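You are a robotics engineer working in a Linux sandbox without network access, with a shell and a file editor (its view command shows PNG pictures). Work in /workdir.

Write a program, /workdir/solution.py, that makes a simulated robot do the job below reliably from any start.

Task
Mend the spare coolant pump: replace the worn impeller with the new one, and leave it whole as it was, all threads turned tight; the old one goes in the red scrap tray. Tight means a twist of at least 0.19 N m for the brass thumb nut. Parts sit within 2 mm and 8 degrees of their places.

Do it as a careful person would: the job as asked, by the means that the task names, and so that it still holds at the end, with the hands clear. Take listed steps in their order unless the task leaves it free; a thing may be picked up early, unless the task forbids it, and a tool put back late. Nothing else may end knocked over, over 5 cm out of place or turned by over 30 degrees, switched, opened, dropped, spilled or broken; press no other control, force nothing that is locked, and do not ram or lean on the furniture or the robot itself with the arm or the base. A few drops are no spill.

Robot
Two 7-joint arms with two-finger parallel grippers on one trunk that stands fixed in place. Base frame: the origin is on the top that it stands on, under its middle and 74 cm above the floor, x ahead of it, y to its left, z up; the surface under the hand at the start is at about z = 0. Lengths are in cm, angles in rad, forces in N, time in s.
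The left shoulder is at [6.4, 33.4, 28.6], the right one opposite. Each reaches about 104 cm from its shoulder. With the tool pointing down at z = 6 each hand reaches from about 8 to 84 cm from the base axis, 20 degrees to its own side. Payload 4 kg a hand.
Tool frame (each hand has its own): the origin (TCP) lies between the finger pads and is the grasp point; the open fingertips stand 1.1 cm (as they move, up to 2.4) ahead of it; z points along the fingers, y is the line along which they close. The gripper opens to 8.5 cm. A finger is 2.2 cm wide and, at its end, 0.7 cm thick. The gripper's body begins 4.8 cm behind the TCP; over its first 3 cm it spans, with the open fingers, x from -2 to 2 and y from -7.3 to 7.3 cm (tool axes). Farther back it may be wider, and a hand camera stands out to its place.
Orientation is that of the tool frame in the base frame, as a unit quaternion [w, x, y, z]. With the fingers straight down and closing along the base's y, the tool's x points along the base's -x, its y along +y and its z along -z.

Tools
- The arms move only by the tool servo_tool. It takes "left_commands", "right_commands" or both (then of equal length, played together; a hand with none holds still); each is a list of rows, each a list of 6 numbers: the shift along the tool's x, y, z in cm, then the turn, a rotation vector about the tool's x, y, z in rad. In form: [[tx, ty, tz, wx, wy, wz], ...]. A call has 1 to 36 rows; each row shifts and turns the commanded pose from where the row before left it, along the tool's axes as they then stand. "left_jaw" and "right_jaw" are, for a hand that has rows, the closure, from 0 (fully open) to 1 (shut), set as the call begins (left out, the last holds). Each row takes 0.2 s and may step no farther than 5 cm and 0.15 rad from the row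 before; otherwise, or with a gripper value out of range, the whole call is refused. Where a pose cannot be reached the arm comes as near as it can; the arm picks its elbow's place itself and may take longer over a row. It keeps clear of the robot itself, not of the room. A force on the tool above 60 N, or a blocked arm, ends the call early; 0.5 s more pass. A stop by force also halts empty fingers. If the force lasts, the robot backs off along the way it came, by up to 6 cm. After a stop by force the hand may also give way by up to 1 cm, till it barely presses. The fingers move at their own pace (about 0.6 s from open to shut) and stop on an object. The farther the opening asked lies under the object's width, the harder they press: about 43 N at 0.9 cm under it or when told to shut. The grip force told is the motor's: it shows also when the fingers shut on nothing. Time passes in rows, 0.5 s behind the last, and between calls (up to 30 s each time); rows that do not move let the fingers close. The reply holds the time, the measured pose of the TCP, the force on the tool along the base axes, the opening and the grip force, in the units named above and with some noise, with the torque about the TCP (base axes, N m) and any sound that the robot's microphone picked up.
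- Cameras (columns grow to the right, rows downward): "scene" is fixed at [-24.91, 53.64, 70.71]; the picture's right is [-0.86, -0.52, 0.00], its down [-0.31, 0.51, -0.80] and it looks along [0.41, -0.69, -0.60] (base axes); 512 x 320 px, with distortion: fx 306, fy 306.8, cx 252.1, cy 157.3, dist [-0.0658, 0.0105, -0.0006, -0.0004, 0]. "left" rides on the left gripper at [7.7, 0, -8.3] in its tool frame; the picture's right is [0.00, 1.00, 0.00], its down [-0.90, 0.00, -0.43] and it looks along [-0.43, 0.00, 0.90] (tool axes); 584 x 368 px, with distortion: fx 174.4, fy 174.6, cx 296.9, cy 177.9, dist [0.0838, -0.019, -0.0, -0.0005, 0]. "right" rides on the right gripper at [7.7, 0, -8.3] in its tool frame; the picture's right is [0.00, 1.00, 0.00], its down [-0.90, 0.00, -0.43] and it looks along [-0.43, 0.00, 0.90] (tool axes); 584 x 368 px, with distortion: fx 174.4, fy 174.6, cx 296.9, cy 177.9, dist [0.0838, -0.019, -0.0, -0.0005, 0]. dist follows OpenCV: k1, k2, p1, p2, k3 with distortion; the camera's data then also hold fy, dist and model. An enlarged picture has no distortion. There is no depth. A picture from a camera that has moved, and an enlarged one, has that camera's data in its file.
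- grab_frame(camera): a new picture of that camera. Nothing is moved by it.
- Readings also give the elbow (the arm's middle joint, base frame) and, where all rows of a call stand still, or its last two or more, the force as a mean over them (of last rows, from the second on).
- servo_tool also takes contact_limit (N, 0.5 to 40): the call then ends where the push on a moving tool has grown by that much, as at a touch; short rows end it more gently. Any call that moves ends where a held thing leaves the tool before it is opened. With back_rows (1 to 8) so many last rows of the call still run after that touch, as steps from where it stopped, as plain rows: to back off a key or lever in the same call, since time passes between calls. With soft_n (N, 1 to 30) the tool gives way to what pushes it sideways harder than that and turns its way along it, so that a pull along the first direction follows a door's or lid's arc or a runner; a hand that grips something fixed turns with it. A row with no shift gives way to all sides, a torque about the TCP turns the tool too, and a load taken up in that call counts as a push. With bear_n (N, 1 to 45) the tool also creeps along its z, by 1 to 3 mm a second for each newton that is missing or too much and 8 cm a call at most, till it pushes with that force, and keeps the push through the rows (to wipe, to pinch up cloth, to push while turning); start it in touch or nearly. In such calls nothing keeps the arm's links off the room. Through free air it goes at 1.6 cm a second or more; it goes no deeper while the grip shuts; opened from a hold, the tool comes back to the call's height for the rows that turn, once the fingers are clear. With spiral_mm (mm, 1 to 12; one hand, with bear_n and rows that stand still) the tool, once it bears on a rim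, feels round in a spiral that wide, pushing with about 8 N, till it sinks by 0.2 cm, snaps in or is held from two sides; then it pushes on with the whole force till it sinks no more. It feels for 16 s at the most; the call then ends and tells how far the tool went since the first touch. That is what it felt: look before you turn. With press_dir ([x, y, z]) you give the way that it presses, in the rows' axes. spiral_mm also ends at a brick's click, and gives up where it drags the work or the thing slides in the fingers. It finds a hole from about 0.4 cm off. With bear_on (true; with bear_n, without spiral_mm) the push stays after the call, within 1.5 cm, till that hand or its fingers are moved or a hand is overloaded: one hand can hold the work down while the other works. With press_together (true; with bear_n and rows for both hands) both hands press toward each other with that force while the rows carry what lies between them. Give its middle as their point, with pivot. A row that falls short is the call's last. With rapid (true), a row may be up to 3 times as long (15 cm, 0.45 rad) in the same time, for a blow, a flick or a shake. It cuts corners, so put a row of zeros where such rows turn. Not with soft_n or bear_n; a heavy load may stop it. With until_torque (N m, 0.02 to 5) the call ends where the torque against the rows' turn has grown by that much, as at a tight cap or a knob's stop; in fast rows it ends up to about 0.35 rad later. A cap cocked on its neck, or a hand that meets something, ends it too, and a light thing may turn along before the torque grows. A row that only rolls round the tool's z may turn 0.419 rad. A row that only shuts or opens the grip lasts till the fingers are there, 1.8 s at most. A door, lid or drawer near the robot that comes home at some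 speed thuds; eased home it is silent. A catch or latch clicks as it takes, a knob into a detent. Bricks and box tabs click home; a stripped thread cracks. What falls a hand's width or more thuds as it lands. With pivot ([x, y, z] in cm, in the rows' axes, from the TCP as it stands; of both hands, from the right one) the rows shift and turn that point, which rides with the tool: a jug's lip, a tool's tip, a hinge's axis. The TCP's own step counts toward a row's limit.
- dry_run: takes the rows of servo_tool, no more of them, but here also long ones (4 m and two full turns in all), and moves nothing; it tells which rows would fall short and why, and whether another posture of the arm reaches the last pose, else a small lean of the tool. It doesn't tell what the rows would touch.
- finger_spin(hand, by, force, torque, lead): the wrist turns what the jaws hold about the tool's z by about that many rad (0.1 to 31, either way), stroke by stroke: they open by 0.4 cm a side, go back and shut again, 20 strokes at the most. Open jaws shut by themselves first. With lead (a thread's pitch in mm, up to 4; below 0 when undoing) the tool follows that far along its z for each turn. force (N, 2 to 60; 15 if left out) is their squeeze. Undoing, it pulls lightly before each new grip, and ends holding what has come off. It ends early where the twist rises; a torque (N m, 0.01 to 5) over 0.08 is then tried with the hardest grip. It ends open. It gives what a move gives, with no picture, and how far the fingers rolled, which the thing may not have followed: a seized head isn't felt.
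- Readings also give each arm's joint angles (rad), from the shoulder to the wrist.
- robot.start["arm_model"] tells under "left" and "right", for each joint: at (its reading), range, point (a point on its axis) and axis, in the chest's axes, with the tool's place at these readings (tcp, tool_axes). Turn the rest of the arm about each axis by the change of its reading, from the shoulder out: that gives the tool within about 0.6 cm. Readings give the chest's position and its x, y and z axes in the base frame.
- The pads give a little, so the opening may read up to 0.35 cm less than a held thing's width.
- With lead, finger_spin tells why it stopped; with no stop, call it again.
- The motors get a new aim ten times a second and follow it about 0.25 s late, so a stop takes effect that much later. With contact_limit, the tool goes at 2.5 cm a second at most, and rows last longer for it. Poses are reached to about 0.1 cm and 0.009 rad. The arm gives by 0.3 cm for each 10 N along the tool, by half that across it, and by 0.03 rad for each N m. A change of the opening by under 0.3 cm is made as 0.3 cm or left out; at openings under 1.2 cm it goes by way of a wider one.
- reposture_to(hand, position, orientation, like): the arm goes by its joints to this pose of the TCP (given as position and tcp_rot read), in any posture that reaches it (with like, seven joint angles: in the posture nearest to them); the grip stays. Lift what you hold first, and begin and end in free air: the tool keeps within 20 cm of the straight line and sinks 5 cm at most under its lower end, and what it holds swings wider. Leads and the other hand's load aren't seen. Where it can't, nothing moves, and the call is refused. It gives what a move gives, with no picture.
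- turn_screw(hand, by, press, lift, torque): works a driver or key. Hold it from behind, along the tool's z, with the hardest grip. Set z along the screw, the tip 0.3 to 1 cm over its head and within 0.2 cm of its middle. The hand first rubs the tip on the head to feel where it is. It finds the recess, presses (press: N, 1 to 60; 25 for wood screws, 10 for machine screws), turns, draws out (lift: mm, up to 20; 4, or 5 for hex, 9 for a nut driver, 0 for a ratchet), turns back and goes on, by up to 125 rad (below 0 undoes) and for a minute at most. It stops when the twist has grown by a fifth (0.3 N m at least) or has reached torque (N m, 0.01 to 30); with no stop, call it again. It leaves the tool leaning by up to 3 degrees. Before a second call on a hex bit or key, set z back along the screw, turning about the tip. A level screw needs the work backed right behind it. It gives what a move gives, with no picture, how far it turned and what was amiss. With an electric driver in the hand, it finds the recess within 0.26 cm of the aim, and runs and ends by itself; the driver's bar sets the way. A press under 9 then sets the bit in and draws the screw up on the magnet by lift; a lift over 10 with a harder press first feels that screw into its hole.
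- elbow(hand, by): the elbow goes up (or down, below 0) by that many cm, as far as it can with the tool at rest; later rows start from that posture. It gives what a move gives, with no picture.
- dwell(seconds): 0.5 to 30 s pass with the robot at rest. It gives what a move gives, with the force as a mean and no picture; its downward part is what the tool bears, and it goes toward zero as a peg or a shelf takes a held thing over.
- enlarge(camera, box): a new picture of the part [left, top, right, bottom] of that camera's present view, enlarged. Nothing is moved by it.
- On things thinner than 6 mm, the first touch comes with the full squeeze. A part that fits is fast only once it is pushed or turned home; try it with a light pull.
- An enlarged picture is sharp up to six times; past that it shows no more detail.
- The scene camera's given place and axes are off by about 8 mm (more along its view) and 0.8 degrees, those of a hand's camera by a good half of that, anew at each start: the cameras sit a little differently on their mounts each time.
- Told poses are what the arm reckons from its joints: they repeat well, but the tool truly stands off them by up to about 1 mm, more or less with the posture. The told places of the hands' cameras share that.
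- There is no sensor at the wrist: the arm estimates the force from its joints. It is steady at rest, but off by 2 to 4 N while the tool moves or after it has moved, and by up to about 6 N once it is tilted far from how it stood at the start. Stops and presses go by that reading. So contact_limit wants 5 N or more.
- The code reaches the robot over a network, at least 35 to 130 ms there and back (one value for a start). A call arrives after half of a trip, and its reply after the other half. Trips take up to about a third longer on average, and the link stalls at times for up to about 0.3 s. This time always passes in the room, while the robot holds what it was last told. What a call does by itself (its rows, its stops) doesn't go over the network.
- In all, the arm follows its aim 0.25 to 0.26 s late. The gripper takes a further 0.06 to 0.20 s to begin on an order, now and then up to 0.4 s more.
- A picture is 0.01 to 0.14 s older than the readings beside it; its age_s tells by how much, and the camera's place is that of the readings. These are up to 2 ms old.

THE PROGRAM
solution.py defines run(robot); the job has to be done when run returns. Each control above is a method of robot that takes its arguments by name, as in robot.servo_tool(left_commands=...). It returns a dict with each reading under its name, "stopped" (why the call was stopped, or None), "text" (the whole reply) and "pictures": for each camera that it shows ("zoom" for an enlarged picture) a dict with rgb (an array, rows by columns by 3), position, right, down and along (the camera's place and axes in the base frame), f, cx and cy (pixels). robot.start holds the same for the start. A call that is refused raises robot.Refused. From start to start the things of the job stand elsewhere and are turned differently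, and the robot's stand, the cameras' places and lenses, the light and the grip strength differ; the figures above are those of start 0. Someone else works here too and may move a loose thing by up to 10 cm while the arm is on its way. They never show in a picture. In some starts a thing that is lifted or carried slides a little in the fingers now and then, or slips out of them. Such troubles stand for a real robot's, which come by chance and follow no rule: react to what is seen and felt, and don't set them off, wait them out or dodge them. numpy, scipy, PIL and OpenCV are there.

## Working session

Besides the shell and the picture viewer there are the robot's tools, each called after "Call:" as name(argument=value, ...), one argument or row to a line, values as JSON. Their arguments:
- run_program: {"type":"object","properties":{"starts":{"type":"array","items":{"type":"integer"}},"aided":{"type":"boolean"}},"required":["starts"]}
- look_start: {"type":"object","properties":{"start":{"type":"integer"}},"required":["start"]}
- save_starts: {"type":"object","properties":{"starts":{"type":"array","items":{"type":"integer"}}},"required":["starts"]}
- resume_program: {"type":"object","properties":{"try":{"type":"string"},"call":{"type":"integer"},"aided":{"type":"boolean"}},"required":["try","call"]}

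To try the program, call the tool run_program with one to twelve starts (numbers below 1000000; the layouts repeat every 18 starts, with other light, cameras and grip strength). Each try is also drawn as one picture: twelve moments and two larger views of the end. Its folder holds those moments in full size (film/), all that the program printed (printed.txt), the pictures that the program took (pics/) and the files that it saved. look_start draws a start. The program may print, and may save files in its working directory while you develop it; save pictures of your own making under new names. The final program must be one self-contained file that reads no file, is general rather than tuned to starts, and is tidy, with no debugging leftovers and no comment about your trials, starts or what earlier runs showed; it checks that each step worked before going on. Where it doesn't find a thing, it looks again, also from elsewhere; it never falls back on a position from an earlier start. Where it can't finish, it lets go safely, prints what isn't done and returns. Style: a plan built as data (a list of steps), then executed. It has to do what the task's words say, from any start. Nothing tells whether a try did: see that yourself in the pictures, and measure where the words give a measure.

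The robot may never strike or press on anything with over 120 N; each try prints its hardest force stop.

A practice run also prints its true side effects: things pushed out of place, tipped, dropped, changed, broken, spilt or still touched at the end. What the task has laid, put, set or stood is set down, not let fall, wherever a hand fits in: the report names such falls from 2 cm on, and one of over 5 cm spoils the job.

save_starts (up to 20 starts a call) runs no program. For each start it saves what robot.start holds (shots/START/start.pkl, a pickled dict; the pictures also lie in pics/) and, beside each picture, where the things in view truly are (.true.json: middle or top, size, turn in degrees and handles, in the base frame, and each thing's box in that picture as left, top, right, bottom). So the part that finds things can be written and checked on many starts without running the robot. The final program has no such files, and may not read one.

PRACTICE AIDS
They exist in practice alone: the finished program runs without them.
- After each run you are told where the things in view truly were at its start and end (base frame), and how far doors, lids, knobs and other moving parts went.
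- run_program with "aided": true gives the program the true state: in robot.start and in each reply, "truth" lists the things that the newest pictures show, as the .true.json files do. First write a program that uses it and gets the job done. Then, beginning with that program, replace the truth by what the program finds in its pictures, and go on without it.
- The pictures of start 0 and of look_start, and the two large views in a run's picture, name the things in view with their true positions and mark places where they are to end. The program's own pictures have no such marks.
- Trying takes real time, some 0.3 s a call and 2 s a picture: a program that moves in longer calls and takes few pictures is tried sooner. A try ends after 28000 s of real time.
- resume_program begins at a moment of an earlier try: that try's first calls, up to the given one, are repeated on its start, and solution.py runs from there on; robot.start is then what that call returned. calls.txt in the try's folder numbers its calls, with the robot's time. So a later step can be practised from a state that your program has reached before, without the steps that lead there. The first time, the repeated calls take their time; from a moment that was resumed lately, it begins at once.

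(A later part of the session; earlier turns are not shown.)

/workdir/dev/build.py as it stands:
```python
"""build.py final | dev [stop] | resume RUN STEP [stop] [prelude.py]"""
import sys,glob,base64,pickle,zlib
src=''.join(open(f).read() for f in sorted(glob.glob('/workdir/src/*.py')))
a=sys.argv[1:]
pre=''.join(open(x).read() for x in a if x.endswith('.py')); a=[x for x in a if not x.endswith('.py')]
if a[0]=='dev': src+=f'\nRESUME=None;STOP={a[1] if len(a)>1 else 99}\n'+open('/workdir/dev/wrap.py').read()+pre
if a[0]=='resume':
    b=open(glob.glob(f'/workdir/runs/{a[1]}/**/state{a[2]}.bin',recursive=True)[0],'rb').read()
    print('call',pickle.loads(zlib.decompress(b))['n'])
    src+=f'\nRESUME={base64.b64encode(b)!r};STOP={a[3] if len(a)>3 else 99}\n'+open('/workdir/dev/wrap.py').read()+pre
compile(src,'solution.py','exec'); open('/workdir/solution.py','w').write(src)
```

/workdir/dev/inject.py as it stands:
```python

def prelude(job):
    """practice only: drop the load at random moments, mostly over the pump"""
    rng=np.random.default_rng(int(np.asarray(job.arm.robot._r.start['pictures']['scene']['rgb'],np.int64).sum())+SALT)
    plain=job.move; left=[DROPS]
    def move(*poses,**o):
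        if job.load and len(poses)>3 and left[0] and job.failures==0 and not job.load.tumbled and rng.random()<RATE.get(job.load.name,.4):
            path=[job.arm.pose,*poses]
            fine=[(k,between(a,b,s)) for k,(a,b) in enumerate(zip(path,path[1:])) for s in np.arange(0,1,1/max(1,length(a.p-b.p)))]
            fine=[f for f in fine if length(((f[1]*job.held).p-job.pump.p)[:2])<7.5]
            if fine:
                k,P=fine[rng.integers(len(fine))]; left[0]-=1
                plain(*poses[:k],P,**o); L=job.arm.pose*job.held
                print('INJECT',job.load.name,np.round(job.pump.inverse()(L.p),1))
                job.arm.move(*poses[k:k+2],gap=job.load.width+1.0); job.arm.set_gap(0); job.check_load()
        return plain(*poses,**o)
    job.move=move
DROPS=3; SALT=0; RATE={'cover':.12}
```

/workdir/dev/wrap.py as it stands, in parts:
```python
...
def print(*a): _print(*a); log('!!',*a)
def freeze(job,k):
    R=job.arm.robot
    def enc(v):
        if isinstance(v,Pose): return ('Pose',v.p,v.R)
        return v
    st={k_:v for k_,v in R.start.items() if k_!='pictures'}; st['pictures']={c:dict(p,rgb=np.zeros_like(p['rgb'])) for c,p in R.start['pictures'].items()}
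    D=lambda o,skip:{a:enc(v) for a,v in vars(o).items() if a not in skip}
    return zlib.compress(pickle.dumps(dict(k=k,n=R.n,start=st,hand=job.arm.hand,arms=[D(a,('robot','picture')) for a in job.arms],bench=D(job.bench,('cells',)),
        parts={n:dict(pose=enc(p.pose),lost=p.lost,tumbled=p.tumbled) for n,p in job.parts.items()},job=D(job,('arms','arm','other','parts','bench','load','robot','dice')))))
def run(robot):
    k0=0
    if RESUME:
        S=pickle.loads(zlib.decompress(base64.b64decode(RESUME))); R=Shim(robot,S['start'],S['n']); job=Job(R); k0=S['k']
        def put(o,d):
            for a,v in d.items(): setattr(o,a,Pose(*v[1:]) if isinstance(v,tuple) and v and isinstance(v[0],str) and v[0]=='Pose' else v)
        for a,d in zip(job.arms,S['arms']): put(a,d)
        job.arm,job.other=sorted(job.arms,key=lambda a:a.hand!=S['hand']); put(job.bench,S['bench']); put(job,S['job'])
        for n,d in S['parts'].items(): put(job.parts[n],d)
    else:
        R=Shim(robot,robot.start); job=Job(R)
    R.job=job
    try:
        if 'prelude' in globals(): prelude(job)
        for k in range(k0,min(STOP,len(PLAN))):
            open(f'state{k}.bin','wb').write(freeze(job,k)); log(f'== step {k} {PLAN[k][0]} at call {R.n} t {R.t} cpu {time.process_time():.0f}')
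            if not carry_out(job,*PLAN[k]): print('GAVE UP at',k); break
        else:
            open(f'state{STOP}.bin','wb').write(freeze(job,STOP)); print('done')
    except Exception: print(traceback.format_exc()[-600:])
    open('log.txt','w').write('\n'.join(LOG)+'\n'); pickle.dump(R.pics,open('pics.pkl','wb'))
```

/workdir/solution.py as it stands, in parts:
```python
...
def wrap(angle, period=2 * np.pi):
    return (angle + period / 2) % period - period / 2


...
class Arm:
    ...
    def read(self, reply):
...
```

```bash
cd /workdir && cat src/f_place.py src/h_plan.py
```

```text
# --------------------------------------------------------------------------------- workplace

TRAVEL, HOVER = 21.0, 4.0
HUB = Pose([20, 0, 28], tool_axes(0))
YAWS = np.arange(-180, 180, 15) * DEG
LEANS = np.arange(-60, 46, 7.5) * DEG
ON_A_LEVEL = (1, 1, 0.05, 0.003, 0.003, 0.15)


class Workplace:
    """What is known of the bench, and how the working arm moves and looks about over it."""

    def __init__(self, robot):
        self.arms = [Arm(robot, hand) for hand in ("left", "right")]
        self.arm, self.other = sorted(self.arms, key=lambda arm: abs(arm.pose.p[1]))
        self.parts, self.bench, self.strangers = pump_parts(), BenchMap(), []
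        self.pump = self.tray = None
        self.load = self.held = None    # the part in the fingers and its pose in the tool's frame
        self.failures, self.dice = 0, np.random.default_rng(0)

    def seat(self, part):
        return self.pump * Pose(part.seat)

    def on_seat(self, part):
        if part.lost or part.pose.tilt > 0.1:
            return False
        off = part.pose.p - self.seat(part).p
        return length(off[:2]) < 0.3 and abs(off[2]) < (0.3 if part.period else 0.8)

    def things(self, but=None):
        """Solids of the known things; leaving out a seated part leaves out the whole pump."""
        with_pump = but is not self.pump and not (but and self.on_seat(but))
        solids = robot_solids(self.arms) + (pump_solids(self.pump) if with_pump else [])
        if self.tray:
            solids += fence(self.tray, TRAY_HALF - 0.2, 0.3, TRAY_RIM)
        for part in self.parts.values():
            if not (part.lost or part in (but, self.load) or self.on_seat(part) and not with_pump):
                solids += part_solids(part, part.pose)
        return solids

    def room(self, poses, gap, but=None):
        """How far hand, forearm and load stay from everything at these poses."""
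        spheres = [self.arm.spheres(pose, gap) for pose in poses]
        if any(s is None for s in spheres):
            return -np.inf
        for pose in poses if self.load else ():
            spheres += [np.r_[(pose * self.held)([x, 0, r]), r] for x, r, _ in self.load.discs]
        return clearance(np.vstack(spheres), self.things(but) + self.strangers)

    def ranked(self, options, gap, but=None):
        """Of pairs of a tool pose and its cost, the poses that leave room, the best first.

        After failures the costs are shaken up, so that the same thing is not tried for ever.
        """
        costs = {}
        for pose, cost in options:
            room = self.room([pose.shifted(z * UP) for z in (0, 3, 7)], gap, but)
            if room > 0.05:
                costs[pose] = (cost + max(0, 2.5 - room) + self.failures * self.dice.random()
                               + 3 * max(0, abs(self.arm.roll(pose)) - 2.0))
        return sorted(costs, key=costs.get)

    def ways(self, goal):
        """Clear ways to a pose: up, across and down, then also shying from the idle arm."""
        start, gap = self.arm.pose, self.arm.gap
        if length((start.p - goal.p)[:2]) < 1.5 and length(row_between(start, goal)[3:]) < 0.2:
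            yield [goal]
        for shy in (0, 5):
            up, down = (pose.shifted(shy * heading(bearing(pose.p - self.other.shoulder)))
                        .at_height(max(pose.p[2], TRAVEL)) for pose in (start, goal))
            hub = HUB.at_height(max(up.p[2], down.p[2], HUB.p[2]))
            least = np.clip(self.room([up, down], gap) - 0.2, 0, 1.5)
            slants = [between(*leg, share) for leg in ((start, up), (goal, down))
                      for share in (0.25, 0.5, 0.75)]
            if shy and self.room(slants, gap) < 1:
                return
            for vias in ([], [Pose(up.p, down.R)], [Pose(down.p, up.R)], [hub],
                         [Pose(hub.p, up.R), Pose(hub.p, down.R)],
                         [up.at_height(36), down.at_height(36)]):
                way = self.arm.sweep([up, *vias, down])
                if self.room(way, gap) >= least:
                    yield way + [goal]

    def move(self, *poses, **options):
        """Move the arm, and notice if its load is lost on the way."""
        stopped = self.arm.move(*poses, **options)
        self.check_load(stopped)
        return stopped

    def check_load(self, stopped=None):
        if self.load and ("left the tool" in str(stopped) or self.arm.gap < self.load.width - 0.5):
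            part, self.load = self.load, None
            part.pose, part.lost, part.tumbled = self.arm.pose * self.held, True, True
            raise Trouble(f"the {part.name} slipped out of the fingers")

    def go_above(self, poses, above, gap=None):
        """Travel to a height above an early one of the poses that the arm gets to; returns it."""
        for rank in np.unique(np.int32(np.geomspace(1, len(poses) + 0.5, 20))) if poses else ():
            pose = poses[rank - 1]
            goal = pose.shifted(above * UP)
            for way in self.ways(goal):
                checks = way[:-2:len(way) // 30 + 1] + way[-2:] + [pose]
                if self.arm.can_follow(checks) == len(checks):
                    stopped = self.move(*way, gap=gap)
                    if stopped or length(self.arm.pose.p - goal.p) > 1:
                        raise Trouble("the arm did not get where it was sent")
                    return pose
        raise OutOfReach("the arm finds no way there")

    def go_to_view(self, place, yaw=0.0):
        """Bring the hand near a place and a yaw, for a look."""
        nearer = HUB.at_height(max(place[2], TRAVEL)).p - place
        options = [(Pose(place + share * nearer, tool_axes(y)),
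                    3 * abs(wrap(y - yaw)) + 0.6 * share * length(nearer))
                   for y in YAWS for share in (0, 0.2, 0.5, 0.8)]
        options = [option for option in options if self.room(option[:1], self.arm.gap) > 1]
        self.go_above(self.ranked(options, self.arm.gap), 0)

    def glance(self):
        """A wide picture, which also goes into the map of the bench."""
        view = self.arm.look_wide()
        load = self.load.corners(self.arm.pose * self.held, 0.5) if self.load else None
        self.bench.update(view, self.things(), load)
        return view

    def look_for(self, name, detect, near=None):
        """Look from one place after another until detect finds the thing."""
        side = np.sign(self.other.shoulder[1])
        views = [((24, 8 * side, 42), 0), ((20, 22 * side, 36), 0), ((20, -8 * side, 36), 0),
                 ((14, 8 * side, 40), 2.2 * side), ((22, 36 * side, 36), 1.2 * side)]
        if near is not None:
            views[:0] = [((near[0], near[1] + aside * side, 27), yaw * side)
                         for aside, yaw in ((0, 0), (0, 3.0), (-18, 1.6), (5, 1.6))]
        for place, yaw in views:
            with suppress(OutOfReach):
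                self.go_to_view(np.array(place, float), yaw)
                found = detect(self.glance())
                if found:
                    return found
        raise Trouble(f"the {name} is nowhere to be seen")

    def patches(self, view, colour, z, least, most):
        """Places of the patches of a colour that have a fitting area and are no known part."""
        known = [solid for part in self.parts.values() if part.colour == colour and not part.lost
                 for solid in part_solids(part, part.pose)]
        found = view.blobs(view.colours(self.bench.wood)[colour] & view.clear_of(known, 0.2), z)
        return [place for place, area in found if least < area < most and length(place) < 85]

    def detect_pump(self, view):
        for place in sorted(self.patches(view, "green", 7, 6, 150), key=length)[:4]:
            zoom = [self.arm.look_at(place + box((-11, 11), (-11, 11), (6,)))]
            guesses = [upright(place - 7 * UP, yaw) for yaw in np.arange(0, 180, 3) * DEG]
            fits = [locate(zoom, closed_pump_edges, [rough.swung(a * DEG) for a in range(-4, 5)],
                           1.0, (1, 1, 1, 0.01, 0.01, 0.05))
                    for rough in search(zoom, pump_outline, guesses, 7, 0.3)]
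            pose, support = max(fits, key=lambda fit: fit[1])
            if support > 0.6:
                away = bearing(pose.p - self.arm.shoulder)
                return upright(pose.at_height(0).p, away + wrap(pose.yaw - away, np.pi))
        return None

    def detect_tray(self, view):
        for place in self.patches(view, "red", 1.5, 40, 400):
            guesses = [upright(place - 1.5 * UP, yaw) for yaw in np.arange(0, 180, 5) * DEG]
            pose, support = locate([view], tray_edges, guesses, 5, ON_A_LEVEL)
            if support > 0.55:
                return pose
        return None

    def detect_part(self, view, part):
        area, last = np.pi * part.radius * part.breadth, part.pose or self.pump
        places = self.patches(view, part.colour, part.height / 3, 0.3 * area, 2.5 * area)
        if part.tumbled:
            on_top = self.patches(view, part.colour, PIN_TOP, 0.3 * area, 2.5 * area)
            places += [place for place in on_top if length((place - self.pump.p)[:2]) < 8]
        for place in sorted(places, key=lambda place: length((place - last.p)[:2]))[:5]:
            if part.tumbled:
                pose = self.examine(part, place)
            else:
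                pose = self.inspect(part, upright(place * [1, 1, 0], last.yaw), 2, part.period / 2)
            if pose and all(other.lost or length(other.pose.p - pose.p) > 1
                            for other in self.parts.values() if other.colour == part.colour):
                return pose
        return None

    def inspect(self, part, guess, reach=1.0, swing=0.1):
        """An upright part's pose from a close look near a guess, or None if it is not there."""
        view = self.arm.look_at(part.corners(guess, reach))
        turns = np.arange(-swing, swing + 0.01, 0.05) if part.period else [0]
        guesses = [guess.swung(angle) for angle in turns]
        pose, support = locate([view], part.edges, guesses, reach, ON_A_LEVEL)
        return upright(pose.at_height(guess.p[2]).p, pose.yaw) if support > 0.55 else None

    def examine(self, part, place):
        """The pose of a part that may lie any way up near a place, or None if it is not there."""
        slope = self.arm.pose(self.arm.mount.p) - place
        heights = np.arange(-1.6, 2.5, 0.4) if place[2] > 5 else np.arange(0, 1.3 + part.radius, 0.4)
        middles = place + np.outer(heights, slope / slope[2])
        frame = (middles[:, None] + (part.radius + 1) * box((-1, 1), (-1, 1), [0])).reshape(-1, 3)
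        if any_way_up([self.arm.look_at(frame)], part, middles[1::3])[1] < 0.5:
            return None
        views = []
        for swing in (0, -1.6 * np.sign(self.arm.roll(self.arm.pose))):
            self.go_to_view(place + 9 * UP, self.arm.pose.yaw + swing)
            views.append(self.arm.look_at(frame))
        pose, support = any_way_up(views, part, middles)
        return pose if support > 0.55 else None

    def find(self, part):
        if part.lost:
            part.pose = self.look_for(part.name, lambda view: self.detect_part(view, part),
                                      part.pose and part.pose.p)
            part.lost = False
        if part.tumbled and self.on_seat(part):
            part.pose, part.tumbled = self.seat(part).at_height(part.pose.p[2]), False
        elif part.tumbled and part.pose.tilt < 0.12 and part.pose.p[2] < 0.22:
            part.pose, part.tumbled = upright(part.pose.at_height(0).p, part.pose.yaw), False

    def calibrate(self):
        """Fit the camera's mount and the pump's place to pictures taken from several sides."""
        side, shots = np.sign(self.other.shoulder[1]), []
        for x, z, yaw in ((0, 30, 0), (STUD_OFFSET, 20, 0), (0, 19, -0.5), (-STUD_OFFSET, 19, 0),
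                          (-STUD_OFFSET, 20, 1.3), (-2, 20, 2.6), (-2, 30, 2.6)):
            self.go_to_view(self.pump([x, 0, z]), side * yaw)
            view = self.arm.look_at(self.pump(box((-8, 8), (-3, 3), (NUT_SEAT, 14.5))))
            pose, support = locate([view], closed_pump_edges, [self.pump], 1.8,
                                   (1, 1, 1, 0.01, 0.01, 0.03))
            if support > 0.55:
                shots.append((view, view.match(closed_pump_edges, pose, 2)))
        if len(shots) < 5:
            raise Trouble("too few pictures show the pump")

        def solution(x):
            return (self.arm.mount * Pose(0.4 * x[:3], turn(0.006 * x[3:6])),
                    self.pump * upright([x[6], x[7], 0], 0.03 * x[8]))

        def misfits(x):
            mount, pump = solution(x)
            errors = [x]
            for (view, (*matches, weight, _)), play in zip(shots, x[9:].reshape(-1, 6)):
                view.camera = view.tool * Pose(0.04 * play[:3], turn(0.0015 * play[3:])) * mount
                errors.append(1.5 * weight * np.tanh(view.misfit(matches, pump) / 1.5))
            return np.concatenate(errors)

        self.arm.mount, self.pump = solution(least_squares(misfits, np.zeros(9 + 6 * len(shots))).x)

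    def free_spots(self, part, taken=()):
        """Poses on bare bench where a part can lie, with their costs, the best first."""
        bench, spots = self.bench, []
        cells = bench.cells[::3, ::3].reshape(-1, 3)
        reach = length((cells - self.arm.shoulder)[:, :2])
        cells = cells[(reach > 27) & (reach < 68) & (length(cells - self.pump.p) < 35)]
        free = np.minimum(bench.depth(~bench.covered),
                          level_distances(bench.cells, self.things() + list(taken)).min(-1))
        free = np.where(bench.bare, np.minimum(free, bench.depth(bench.top)), 0)
        tall = [solid for solid in self.things() + self.strangers if solid[5] > 6]
        awkward = (0.08 * length((cells - self.seat(part).p)[:, :2])
                   + 0.5 * np.maximum(0, 9 - level_distances(cells, tall).min(-1))
                   + 0.3 * np.maximum(0, 20 - length((cells - self.other.shoulder)[:, :2]))
                   + 0.2 * np.maximum(0, -cells[:, 0]))
        for angle in np.arange(-90, 90, 30) * DEG if part.radius > part.breadth else [0]:
            along = heading(self.pump.yaw + angle)
            margin = np.min([free[bench.index(cells + x * along)] - r for x, r, _ in part.discs], 0)
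            costs = awkward + np.maximum(0, 5 - margin) + 0.6 * abs(angle)
            spots += [(costs[k], k, bearing(along)) for k in np.flatnonzero(margin > 1.5)]
        spots, chosen = sorted(spots), []
        while spots and len(chosen) < 25:
            cost, best, yaw = spots[0]
            chosen.append((upright(cells[best], yaw), cost))
            spots = [spot for spot in spots if length(cells[spot[1]] - cells[best]) > 2.5]
        return chosen


# -------------------------------------------------------------------------------------- plan

ATTEMPTS = 7
PLAN = [
    ("find the pump, the tray and the new impeller", Job.survey),
    ("unscrew the near nut", Job.unscrew, "near nut"),
    ("unscrew the far nut", Job.unscrew, "far nut"),
    ("lift off the cover", Job.put_on_bench, "cover"),
    ("pull off the shaft cap", Job.put_on_bench, "cap"),
    ("put the worn impeller in the scrap tray", Job.scrap, "worn impeller"),
    ("fit the new impeller", Job.fit, "new impeller"),
    ("put on the shaft cap", Job.fit, "cap"),
    ("press the shaft cap home", Job.press_home, "cap"),
    ("put on the cover", Job.fit, "cover"),
    ("screw the far nut tight", Job.screw_on, "far nut"),
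    ("screw the near nut tight", Job.screw_on, "near nut"),
    ("take the hand clear", Job.stand_back),
]


def carry_out(job, title, action, *names):
    """Try one step until it has worked; returns whether it has."""
    for job.failures in range(ATTEMPTS):
        try:
            action(job, *(job.parts[name] for name in names))
            return True
        except (Trouble, job.arm.robot.Refused) as trouble:
            print(f"{title}: {trouble}")
            with suppress(Trouble, job.arm.robot.Refused):
                job.recover()
    return False


def run(robot):
    job = Job(robot)
    for done, step in enumerate(PLAN):
        if not carry_out(job, *step):
            with suppress(Trouble, robot.Refused):
                job.give_up()
            print("Not done: " + "; ".join(title for title, *_ in PLAN[done:]))
            return
    print("The pump is mended.")
```

```bash
cd /workdir && cat src/g_job.py
```

```text
# --------------------------------------------------------------------------------------- job

TOUCH, PRESS, TIGHT = 8, 27, 0.27


class Job(Workplace):
    """The steps of the repair. Each can be begun again after it has raised Trouble."""

    def survey(self):
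        self.pump = self.look_for("pump", self.detect_pump)
        self.arm, self.other = sorted(
            self.arms, key=lambda arm: abs(length((arm.shoulder - self.pump.p)[:2]) - 50))
        self.note_closed_pump()
        self.other.stand_clear(self.pump.p)
        self.tray = self.look_for("scrap tray", self.detect_tray)
        self.find(self.parts["new impeller"])
        self.bench.covered[:] = False
        self.glance()
        self.strangers = self.bench.strangers(self.things())
        self.calibrate()
        self.note_closed_pump()

    def note_closed_pump(self):
        for part in self.parts.values():
            if part.name != "new impeller":
                part.pose, part.lost = self.seat(part), False

    def make_way(self, place):
        """Turn the idle arm's shoulder out of the way of work close to it."""
        swing = abs(self.other.facing_for(place) - self.other.facing)
        if length((place - self.other.shoulder)[:2]) < 18.5 and swing > 0.3:
            self.stand_back()
            self.other.stand_clear(place)

    def grips(self, part, leans):
        """Grips of a part, the best first; one of the cover has to suit its seat as well."""
        axis, grips = part.pose.R[:, 2], []
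        for yaw in YAWS + bearing(axis):
            askew = abs(axis @ heading(yaw + np.pi / 2))
            if askew < 0.2:
                grips += [(part.grip(yaw, lean), 5 * askew) for lean in leans]
            if part.toppled and (askew < 0.2 or askew > 0.95 and part.name == "cap"):
                grips += [(part.grip(yaw).shifted(aside * heading(yaw)), askew + abs(aside))
                          for aside in (-0.7, 0, 0.7)]
        options = []
        for grip, cost in grips:
            relative = part.pose.inverse() * grip
            cost += 0.3 * abs(grip.yaw) + 3 * (np.pi - relative.tilt)
            if part.name == "cover":
                seated = self.seat(part) * relative
                cramped = self.room([seated], part.opening, self.pump) < 2
                cost += 0.5 * abs(seated.yaw) + 10 * cramped
            options.append((grip, cost))
        return self.ranked(options, part.opening, part)

    def approach(self, part, leans):
        """Hover over a part, following it if it has been moved; returns the pose for the grip."""
        for _ in range(6):
            self.find(part)
            self.make_way(part.pose.p)
            grip = self.go_above(self.grips(part, leans), HOVER, part.opening)
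            if self.on_seat(part) or part.tumbled:
                return grip
            seen = self.inspect(part, part.pose)
            part.lost = not seen
            if seen:
                shift, part.pose = seen.p - part.pose.p, seen
                if length(shift) < 0.25:
                    return grip.shifted(shift)
        raise Trouble(f"the {part.name} is not where it was seen")

    def lower_to(self, goal, step, slack):
        """Go down until a touch; one that comes too early may be noise and is tried once more."""
        for _ in range(2):
            self.move(goal, step=step, contact_limit=TOUCH)
            if length(self.arm.pose.p - goal.p) < slack:
                return True
        return False

    def lower_round(self, part, grip):
        if not self.lower_to(grip, 0.45, 0.3):
            raise Trouble(f"the fingers did not get down round the {part.name}")

    def check_grip(self, part):
        if abs(self.arm.gap - part.width) > 0.35:
            raise Trouble(f"the fingers did not close on the {part.name}")

    def take(self, part, leans=LEANS):
        grip = self.approach(part, leans)
        try:
            self.lower_round(part, grip)
            self.arm.set_gap(0)
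            self.check_grip(part)
        except Trouble:
            part.lost = part.tumbled = not self.on_seat(part)
            raise
        self.load, self.held = part, self.arm.pose.inverse() * part.pose
        rise = part.entry + 0.8 - part.pose.p[2] if part.pose.p[2] > 5 else 0
        self.move(self.arm.pose.shifted(max(rise, 1.0) * UP), step=0.4)

    def let_go(self):
        part, self.load = self.load, None
        self.arm.set_gap(part.opening)
        part.pose = self.arm.pose * self.held
        self.move(self.arm.pose.shifted(HOVER * UP), step=1.5)

    def set_down(self, goal, level):
        """Lower the load to the tool pose goal until it touches, let go and see where it lies."""
        part = self.load
        self.lower_to(goal.shifted(-0.8 * UP), 0.22, 1.8)
        self.let_go()
        guess = upright(part.pose.at_height(level).p, part.pose.yaw)
        seen = not part.tumbled and self.inspect(part, guess, 1.5, 0.3)
        part.pose, part.lost, part.tumbled = seen or part.pose, not seen, not seen

    def righted(self):
        """The load's axes at the lean that stands it upright, or else lays it on its side."""
        x, y, z = self.held.R[:, 2]
        leans = np.array([0, -1, 1, -2, 2]) * np.pi / 2 - np.arctan2(x, -z) * (abs(y) < 0.7)
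        lean = next(lean for lean in leans if LEANS[0] - 0.03 < lean < LEANS[-1] + 0.03)
        return tool_axes(0, lean) @ self.held.R

    def easy_to_take(self, part, pose):
        """Whether the hand will have room for its next grip of a part that lies at this pose."""
        grips = [part.grip(bearing(pose.R[:, 2]) + side, lean * np.sin(pose.tilt), pose)
                 for side, lean in ((0, LEANS[-2]), (np.pi, LEANS[1]))]
        return any(self.room([grip, grip.at_height(TRAVEL)], part.opening) > 1.5 for grip in grips)

    def lay_aside(self):
        part, cover = self.load, self.parts["cover"]
        for _ in range(4):
            kept = self.free_spots(cover)[:1] if part is not cover and self.on_seat(cover) else []
            options = []
            for spot, cost in self.free_spots(part, part_solids(cover, kept[0][0]) if kept else []):
                lying = part.resting(spot.p, self.righted())
                for angle in (0, np.pi) if part is cover else YAWS[::2]:
                    pose = lying.swung(spot.yaw + angle - lying.yaw, spot.p)
                    tool, hard = pose * self.held.inverse(), not self.easy_to_take(part, pose)
                    options.append((tool, cost + 0.4 * abs(tool.yaw) + 5 * hard))
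            goal = self.go_above(self.ranked(options, part.opening), 12)
            self.glance()
            distances = level_distances(self.bench.cells, part_solids(part, goal * self.held))
            if (self.bench.covered & (distances.min(-1) < 1.2)).sum() < 4:
                self.move(goal.shifted(HOVER * UP))
                return self.set_down(goal, 0)
        raise Trouble(f"there is no free place for the {part.name}")

    def put_on_bench(self, part):
        """See that a part stands upright on the bench, turning it over in stages if need be."""
        for _ in range(6):
            self.find(part)
            if part.pose.p[2] < 5 and not part.tumbled:
                return
            self.take(part, (0,) if self.on_seat(part) else LEANS)
            self.lay_aside()
        raise Trouble(f"the {part.name} does not stand on the bench")

    def in_tray(self, part):
        middle = self.tray.inverse()(part.pose(part.height / 2 * UP))
        return not part.lost and (np.abs(middle) < TRAY_HALF + [-1.5, -1.5, 2.3]).all()

    def scrap(self, part):
        self.find(part)
        if self.in_tray(part) and self.failures > 2:
            return
        self.take(part, (0,) if self.on_seat(part) else LEANS)
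        for _ in range(4):
            options = []
            for spot in box((-3, 0, 3), (-1.5, 0, 1.5), (TRAY_FLOOR,)):
                for lean in LEANS:
                    lying = part.resting(self.tray(spot), tool_axes(0, lean) @ self.held.R)
                    cost = 6 * np.sin(lying.tilt) + 0.15 * length(spot)
                    options += [(lying.swung(yaw, self.tray(spot)) * self.held.inverse(),
                                 cost + 0.2 * abs(yaw)) for yaw in YAWS[::2] if cost < 3.6]
            goal = self.go_above(self.ranked(options, part.opening), 15)
            before = self.tray
            self.tray = (self.detect_tray(self.glance())
                         or self.look_for("scrap tray", self.detect_tray))
            swing = wrap(self.tray.yaw - before.yaw, np.pi)
            if length(self.tray.p - before.p) < 0.8 and abs(swing) < 0.1:
                break
        self.set_down(self.go_above([goal], HOVER + 1), TRAY_FLOOR)
        self.tray = self.look_for("scrap tray", self.detect_tray, self.arm.pose.p)
        self.find(part)
        if not self.in_tray(part):
            raise Trouble(f"the {part.name} is not in the tray")

    def wrist_room(self, nut):
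        """The lean and the longest run of yaws at which the hand has room round a nut's stud."""
        seat = self.seat(nut)
        yaws = bearing(seat.p - self.arm.shoulder) + np.arange(-150, 151, 10) * DEG
        for lean in (0, 0.17, 0.3):
            runs = [[]]
            for yaw in yaws:
                if self.room([nut.grip(yaw, lean, seat)], nut.opening, self.pump) > 1.2:
                    runs[-1].append(yaw)
                else:
                    runs.append([])
            run = max(runs, key=len)
            if len(run) > 7:
                return lean, sorted(sorted(run, key=lambda yaw: abs(yaw - yaws.mean()))[:24])
        raise OutOfReach(f"there is no room to turn the {nut.name}")

    def stroke_ends(self, nut, yaws):
        """How far the hand, where it is, can swing clockwise and counterclockwise round a nut."""
        swings = np.array(yaws) - np.mean(yaws) - wrap(self.arm.pose.yaw - np.mean(yaws))
        ends = []
        for way in (np.r_[0, swings[swings < 0][::-1]], np.r_[0, swings[swings > 0]]):
            count = min(self.arm.can_follow([self.arm.pose.swung(a, self.seat(nut).p).shifted(z * UP)
                                             for a in way]) for z in (0, 7))
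            ends.append(way[-1] if count == len(way) else way[max(count - 2, 0)])
        if ends[1] - ends[0] < 0.6:
            raise OutOfReach(f"there is no room to turn the {nut.name}")
        return ends

    def swing(self, nut, grip, start, end, shut, pace=0.25, pull=0.0, **options):
        """Swing round a nut, open or turning it; grip is the pose at no swing, on the tight nut.

        Returns the angle that was reached and whether the twist stopped the hand.
        """
        seat = self.seat(nut).p

        def rise(angle):
            lead = shut * PITCH * (angle - start) / (2 * np.pi)
            return np.clip(nut.pose.p[2] - seat[2] + lead, 0, THREAD_TURNS * PITCH)

        poses, pace = [], pace if grip.tilt > 3.1 else min(pace, 0.14)
        for share in np.linspace(0, 1, int(abs(end - start) / pace) + 2)[1:]:
            angle = start + share * (end - start)
            poses.append(grip.swung(angle, seat).shifted((rise(angle) + share * pull) * UP))
        stopped = self.move(*poses, twist=0.4, gap=0 if shut else nut.opening, wait=2, rapid=True,
                            **options)
        middle = (start + end) / 2
        reached = middle + wrap(self.arm.pose.yaw - grip.yaw - middle)
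        nut.pose = nut.pose.at_height(seat[2] + rise(reached))
        if shut:
            self.check_grip(nut)
        if stopped and "torque" not in stopped:
            raise Trouble(f"the hand was stopped while turning the {nut.name}")
        return reached, bool(stopped)

    def reach_nut(self, nut):
        """Put the open fingers round a nut on its stud; returns the grip and the stroke's ends."""
        self.make_way(nut.pose.p)
        lean, yaws = self.wrist_room(nut)
        options = [(nut.grip(yaw, lean), 0.3 * abs(wrap(yaw))) for yaw in yaws[3:-1]]
        grip = self.go_above(self.ranked(options, nut.opening, nut), HOVER, nut.opening)
        self.lower_round(nut, grip)
        return grip.shifted(self.seat(nut).p - nut.pose.p), *self.stroke_ends(nut, yaws)

    def unscrew(self, nut):
        self.find(nut)
        if not self.on_seat(nut):
            return self.put_on_bench(nut)
        grip, low, high = self.reach_nut(nut)
        left = 2 * np.pi * (THREAD_TURNS + 0.2 - (nut.pose.p[2] - NUT_SEAT) / PITCH)
        angle = 0
        while left > -2 * np.pi * THREAD_TURNS:
            left -= high - low
            self.swing(nut, grip, angle, low, shut=False)
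            angle, _ = self.swing(nut, grip, low, high, shut=True, pull=0.3 * (left < 0))
            if left < 0 and self.comes_off(nut, grip):
                self.lay_aside()
                return self.put_on_bench(nut)
        raise Trouble(f"the {nut.name} does not come off")

    def comes_off(self, nut, grip):
        """Pull lightly at the gripped nut, and lift it off if it is free."""
        start = self.arm.pose
        self.load, self.held = nut, grip.inverse() * self.seat(nut)
        self.move(start.shifted(0.8 * UP), step=0.12, contact_limit=TOUCH)
        if self.arm.pose.p[2] < start.p[2] + 0.4:
            self.load = None
            self.move(start)
            return False
        self.move(start.shifted(2 * UP), step=0.4)
        return True

    def measure_load(self):
        """See exactly how the load sits in the fingers."""
        part = self.load
        view = self.arm.look_at(part.corners(self.arm.pose * self.held, 0.4))
        self.check_load()
        guess = self.arm.pose * self.held
        pose, support = locate([view], part.edges, [guess], 0.25,
                               (0.2, 0.2, 0.04, 0.005, 0.005, 0.05))
        if support < 0.6 or length(pose.p - guess.p) > 0.18 + 0.05 * self.failures:
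            raise Trouble(f"the {part.name} has shifted in the fingers")
        self.held = self.arm.pose.inverse() * pose

    def insert(self, part, depth, yaws=YAWS):
        """Bring the load over its pin or studs and down until its underside is at depth."""
        self.make_way(self.seat(part).p)
        entry = self.seat(part).at_height(part.entry + 0.3)
        if part.period:
            turns = [0] if part.name == "cover" else np.arange(4) * part.period
        else:
            turns = np.array(yaws) - (entry * self.held.inverse()).yaw
        options = [entry.swung(a) * self.held.inverse() for a in turns]
        options = [(pose, 0.3 * abs(pose.yaw)) for pose in options]
        entry = self.go_above(self.ranked(options, part.opening, self.pump), 2.5) * self.held
        self.measure_load()
        above = entry * self.held.inverse()
        self.move(above)
        goal = above.shifted((depth - entry.p[2]) * UP)
        if not self.lower_to(goal.shifted(-0.3 * UP), 0.15, 0.55):
            self.move(wait=3, bear_n=12, spiral_mm=3, press_dir=(-UP @ self.arm.pose.R).tolist())
        if self.arm.pose.p[2] > goal.p[2] + 0.25:
            raise Trouble(f"the {part.name} does not go down")

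    def fetch(self, part, lean=0.0):
        """Take a part; one that only a strongly leaning hand reaches is first laid nearer."""
        self.put_on_bench(part)
        try:
            self.take(part, (lean,))
        except OutOfReach:
            self.take(part)
            self.lay_aside()
            self.put_on_bench(part)
            self.take(part, (lean,))

    def check_seat(self, part, within):
        seen = self.inspect(part, self.seat(part), 0.5)
        if not seen or length(seen.p - self.seat(part).p) > within:
            part.lost = part.tumbled = True
            raise Trouble(f"the {part.name} is not on its seat")
        part.pose = self.seat(part)

    def fit(self, part):
        self.find(part)
        if not self.on_seat(part):
            self.fetch(part)
            self.insert(part, part.seat[2])
            self.let_go()
            self.check_seat(part, 0.3)

    def press_home(self, part):
        """Push on a part with shut fingertips."""
        self.fit(part)
        top = self.seat(part)((part.height + fingertip(0)) * UP)
        options = [(Pose(top, tool_axes(yaw)), 0.3 * abs(yaw)) for yaw in YAWS]
        touch = self.go_above(self.ranked(options, 0, self.pump), HOVER, 0)
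        self.move(touch.shifted(0.8 * UP), wait=2)
        pressed = self.move(touch.shifted(-1.5 * UP), step=0.1, contact_limit=PRESS)
        proud = self.arm.pose.p[2] - top[2]
        self.move(touch.shifted(HOVER * UP))
        self.arm.set_gap(part.opening)
        if not pressed or proud > 0.35:
            raise Trouble(f"the {part.name} is not home")
        self.check_seat(part, 0.25)

    def screw_on(self, nut):
        """Start a nut and run it down tight; one that keeps failing on its stud is started anew."""
        self.find(nut)
        if self.failures == 3:
            self.unscrew(nut)
        if not self.on_seat(nut):
            lean, yaws = self.wrist_room(nut)
            self.fetch(nut, lean)
            self.insert(nut, NUT_SEAT + THREAD_TURNS * PITCH, yaws[3:-1])
            self.let_go()
            nut.pose = self.seat(nut).shifted(THREAD_TURNS * PITCH * UP)
        grip, low, high = self.reach_nut(nut)
        angle, turned, tight = 0, 0, False
        while not tight:
            if turned > 2 * np.pi * (THREAD_TURNS + 3):
                raise Trouble(f"the {nut.name} does not get tight")
            self.swing(nut, grip, angle, high, shut=False)
            angle, snug = self.swing(nut, grip, high, low, shut=True, until_torque=TIGHT)
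            turned += high - angle
            if snug or turned > 2 * np.pi * (THREAD_TURNS + 0.3):
                start = min(high, max(angle, low + 1.3))
                angle, tight = self.tighten(nut, grip, angle, max(low, start - 1.3), start)
        self.arm.set_gap(nut.opening)
        self.move(self.arm.pose.shifted(HOVER * UP), step=1.5)
        self.check_seat(nut, 0.2)

    def tighten(self, nut, grip, angle, low, high):
        """Turn on until the pads slip round the nut, then see that it resists with enough twist."""
        for limit in ({}, {"until_torque": TIGHT}):
            self.arm.set_gap(nut.opening)
            self.swing(nut, grip, angle, high, shut=False)
            angle, tight = self.swing(nut, grip, high, low, shut=True, pace=0.07, **limit)
        return angle, tight

    def stand_back(self):
        self.go_to_view(HUB.at_height(36).p)

    def recover(self):
        """Get the hand free and empty after a step has gone wrong."""
        if not self.load and self.arm.gap < 7:
            self.arm.set_gap(self.arm.gap + 1.3)
        self.move(self.arm.pose.shifted(5 * UP), step=0.5)
        if self.load:
            self.lay_aside()

    def give_up(self):
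        if self.load:
            self.move(self.arm.pose.at_height(1.5), step=0.4, contact_limit=TOUCH)
            self.let_go()
        self.stand_back()
```

```bash
cd /workdir && python3 - <<'E'
s=open('dev/wrap.py').read()
s=s.replace("'robot','dice')","'robot','dice','move')")
s=s.replace("print(traceback.format_exc()[-600:])","print('\\n'.join(l for l in traceback.format_exc().split('\\n') if l.strip(' ^~'))[-700:])")
open('dev/wrap.py','w').write(s)
E
python3 dev/build.py final; python3 -m pyflakes solution.py 2>&1 | head; python3 dev/build.py dev dev/inject.py
```

```text
python3.13: No module named pyflakes
```

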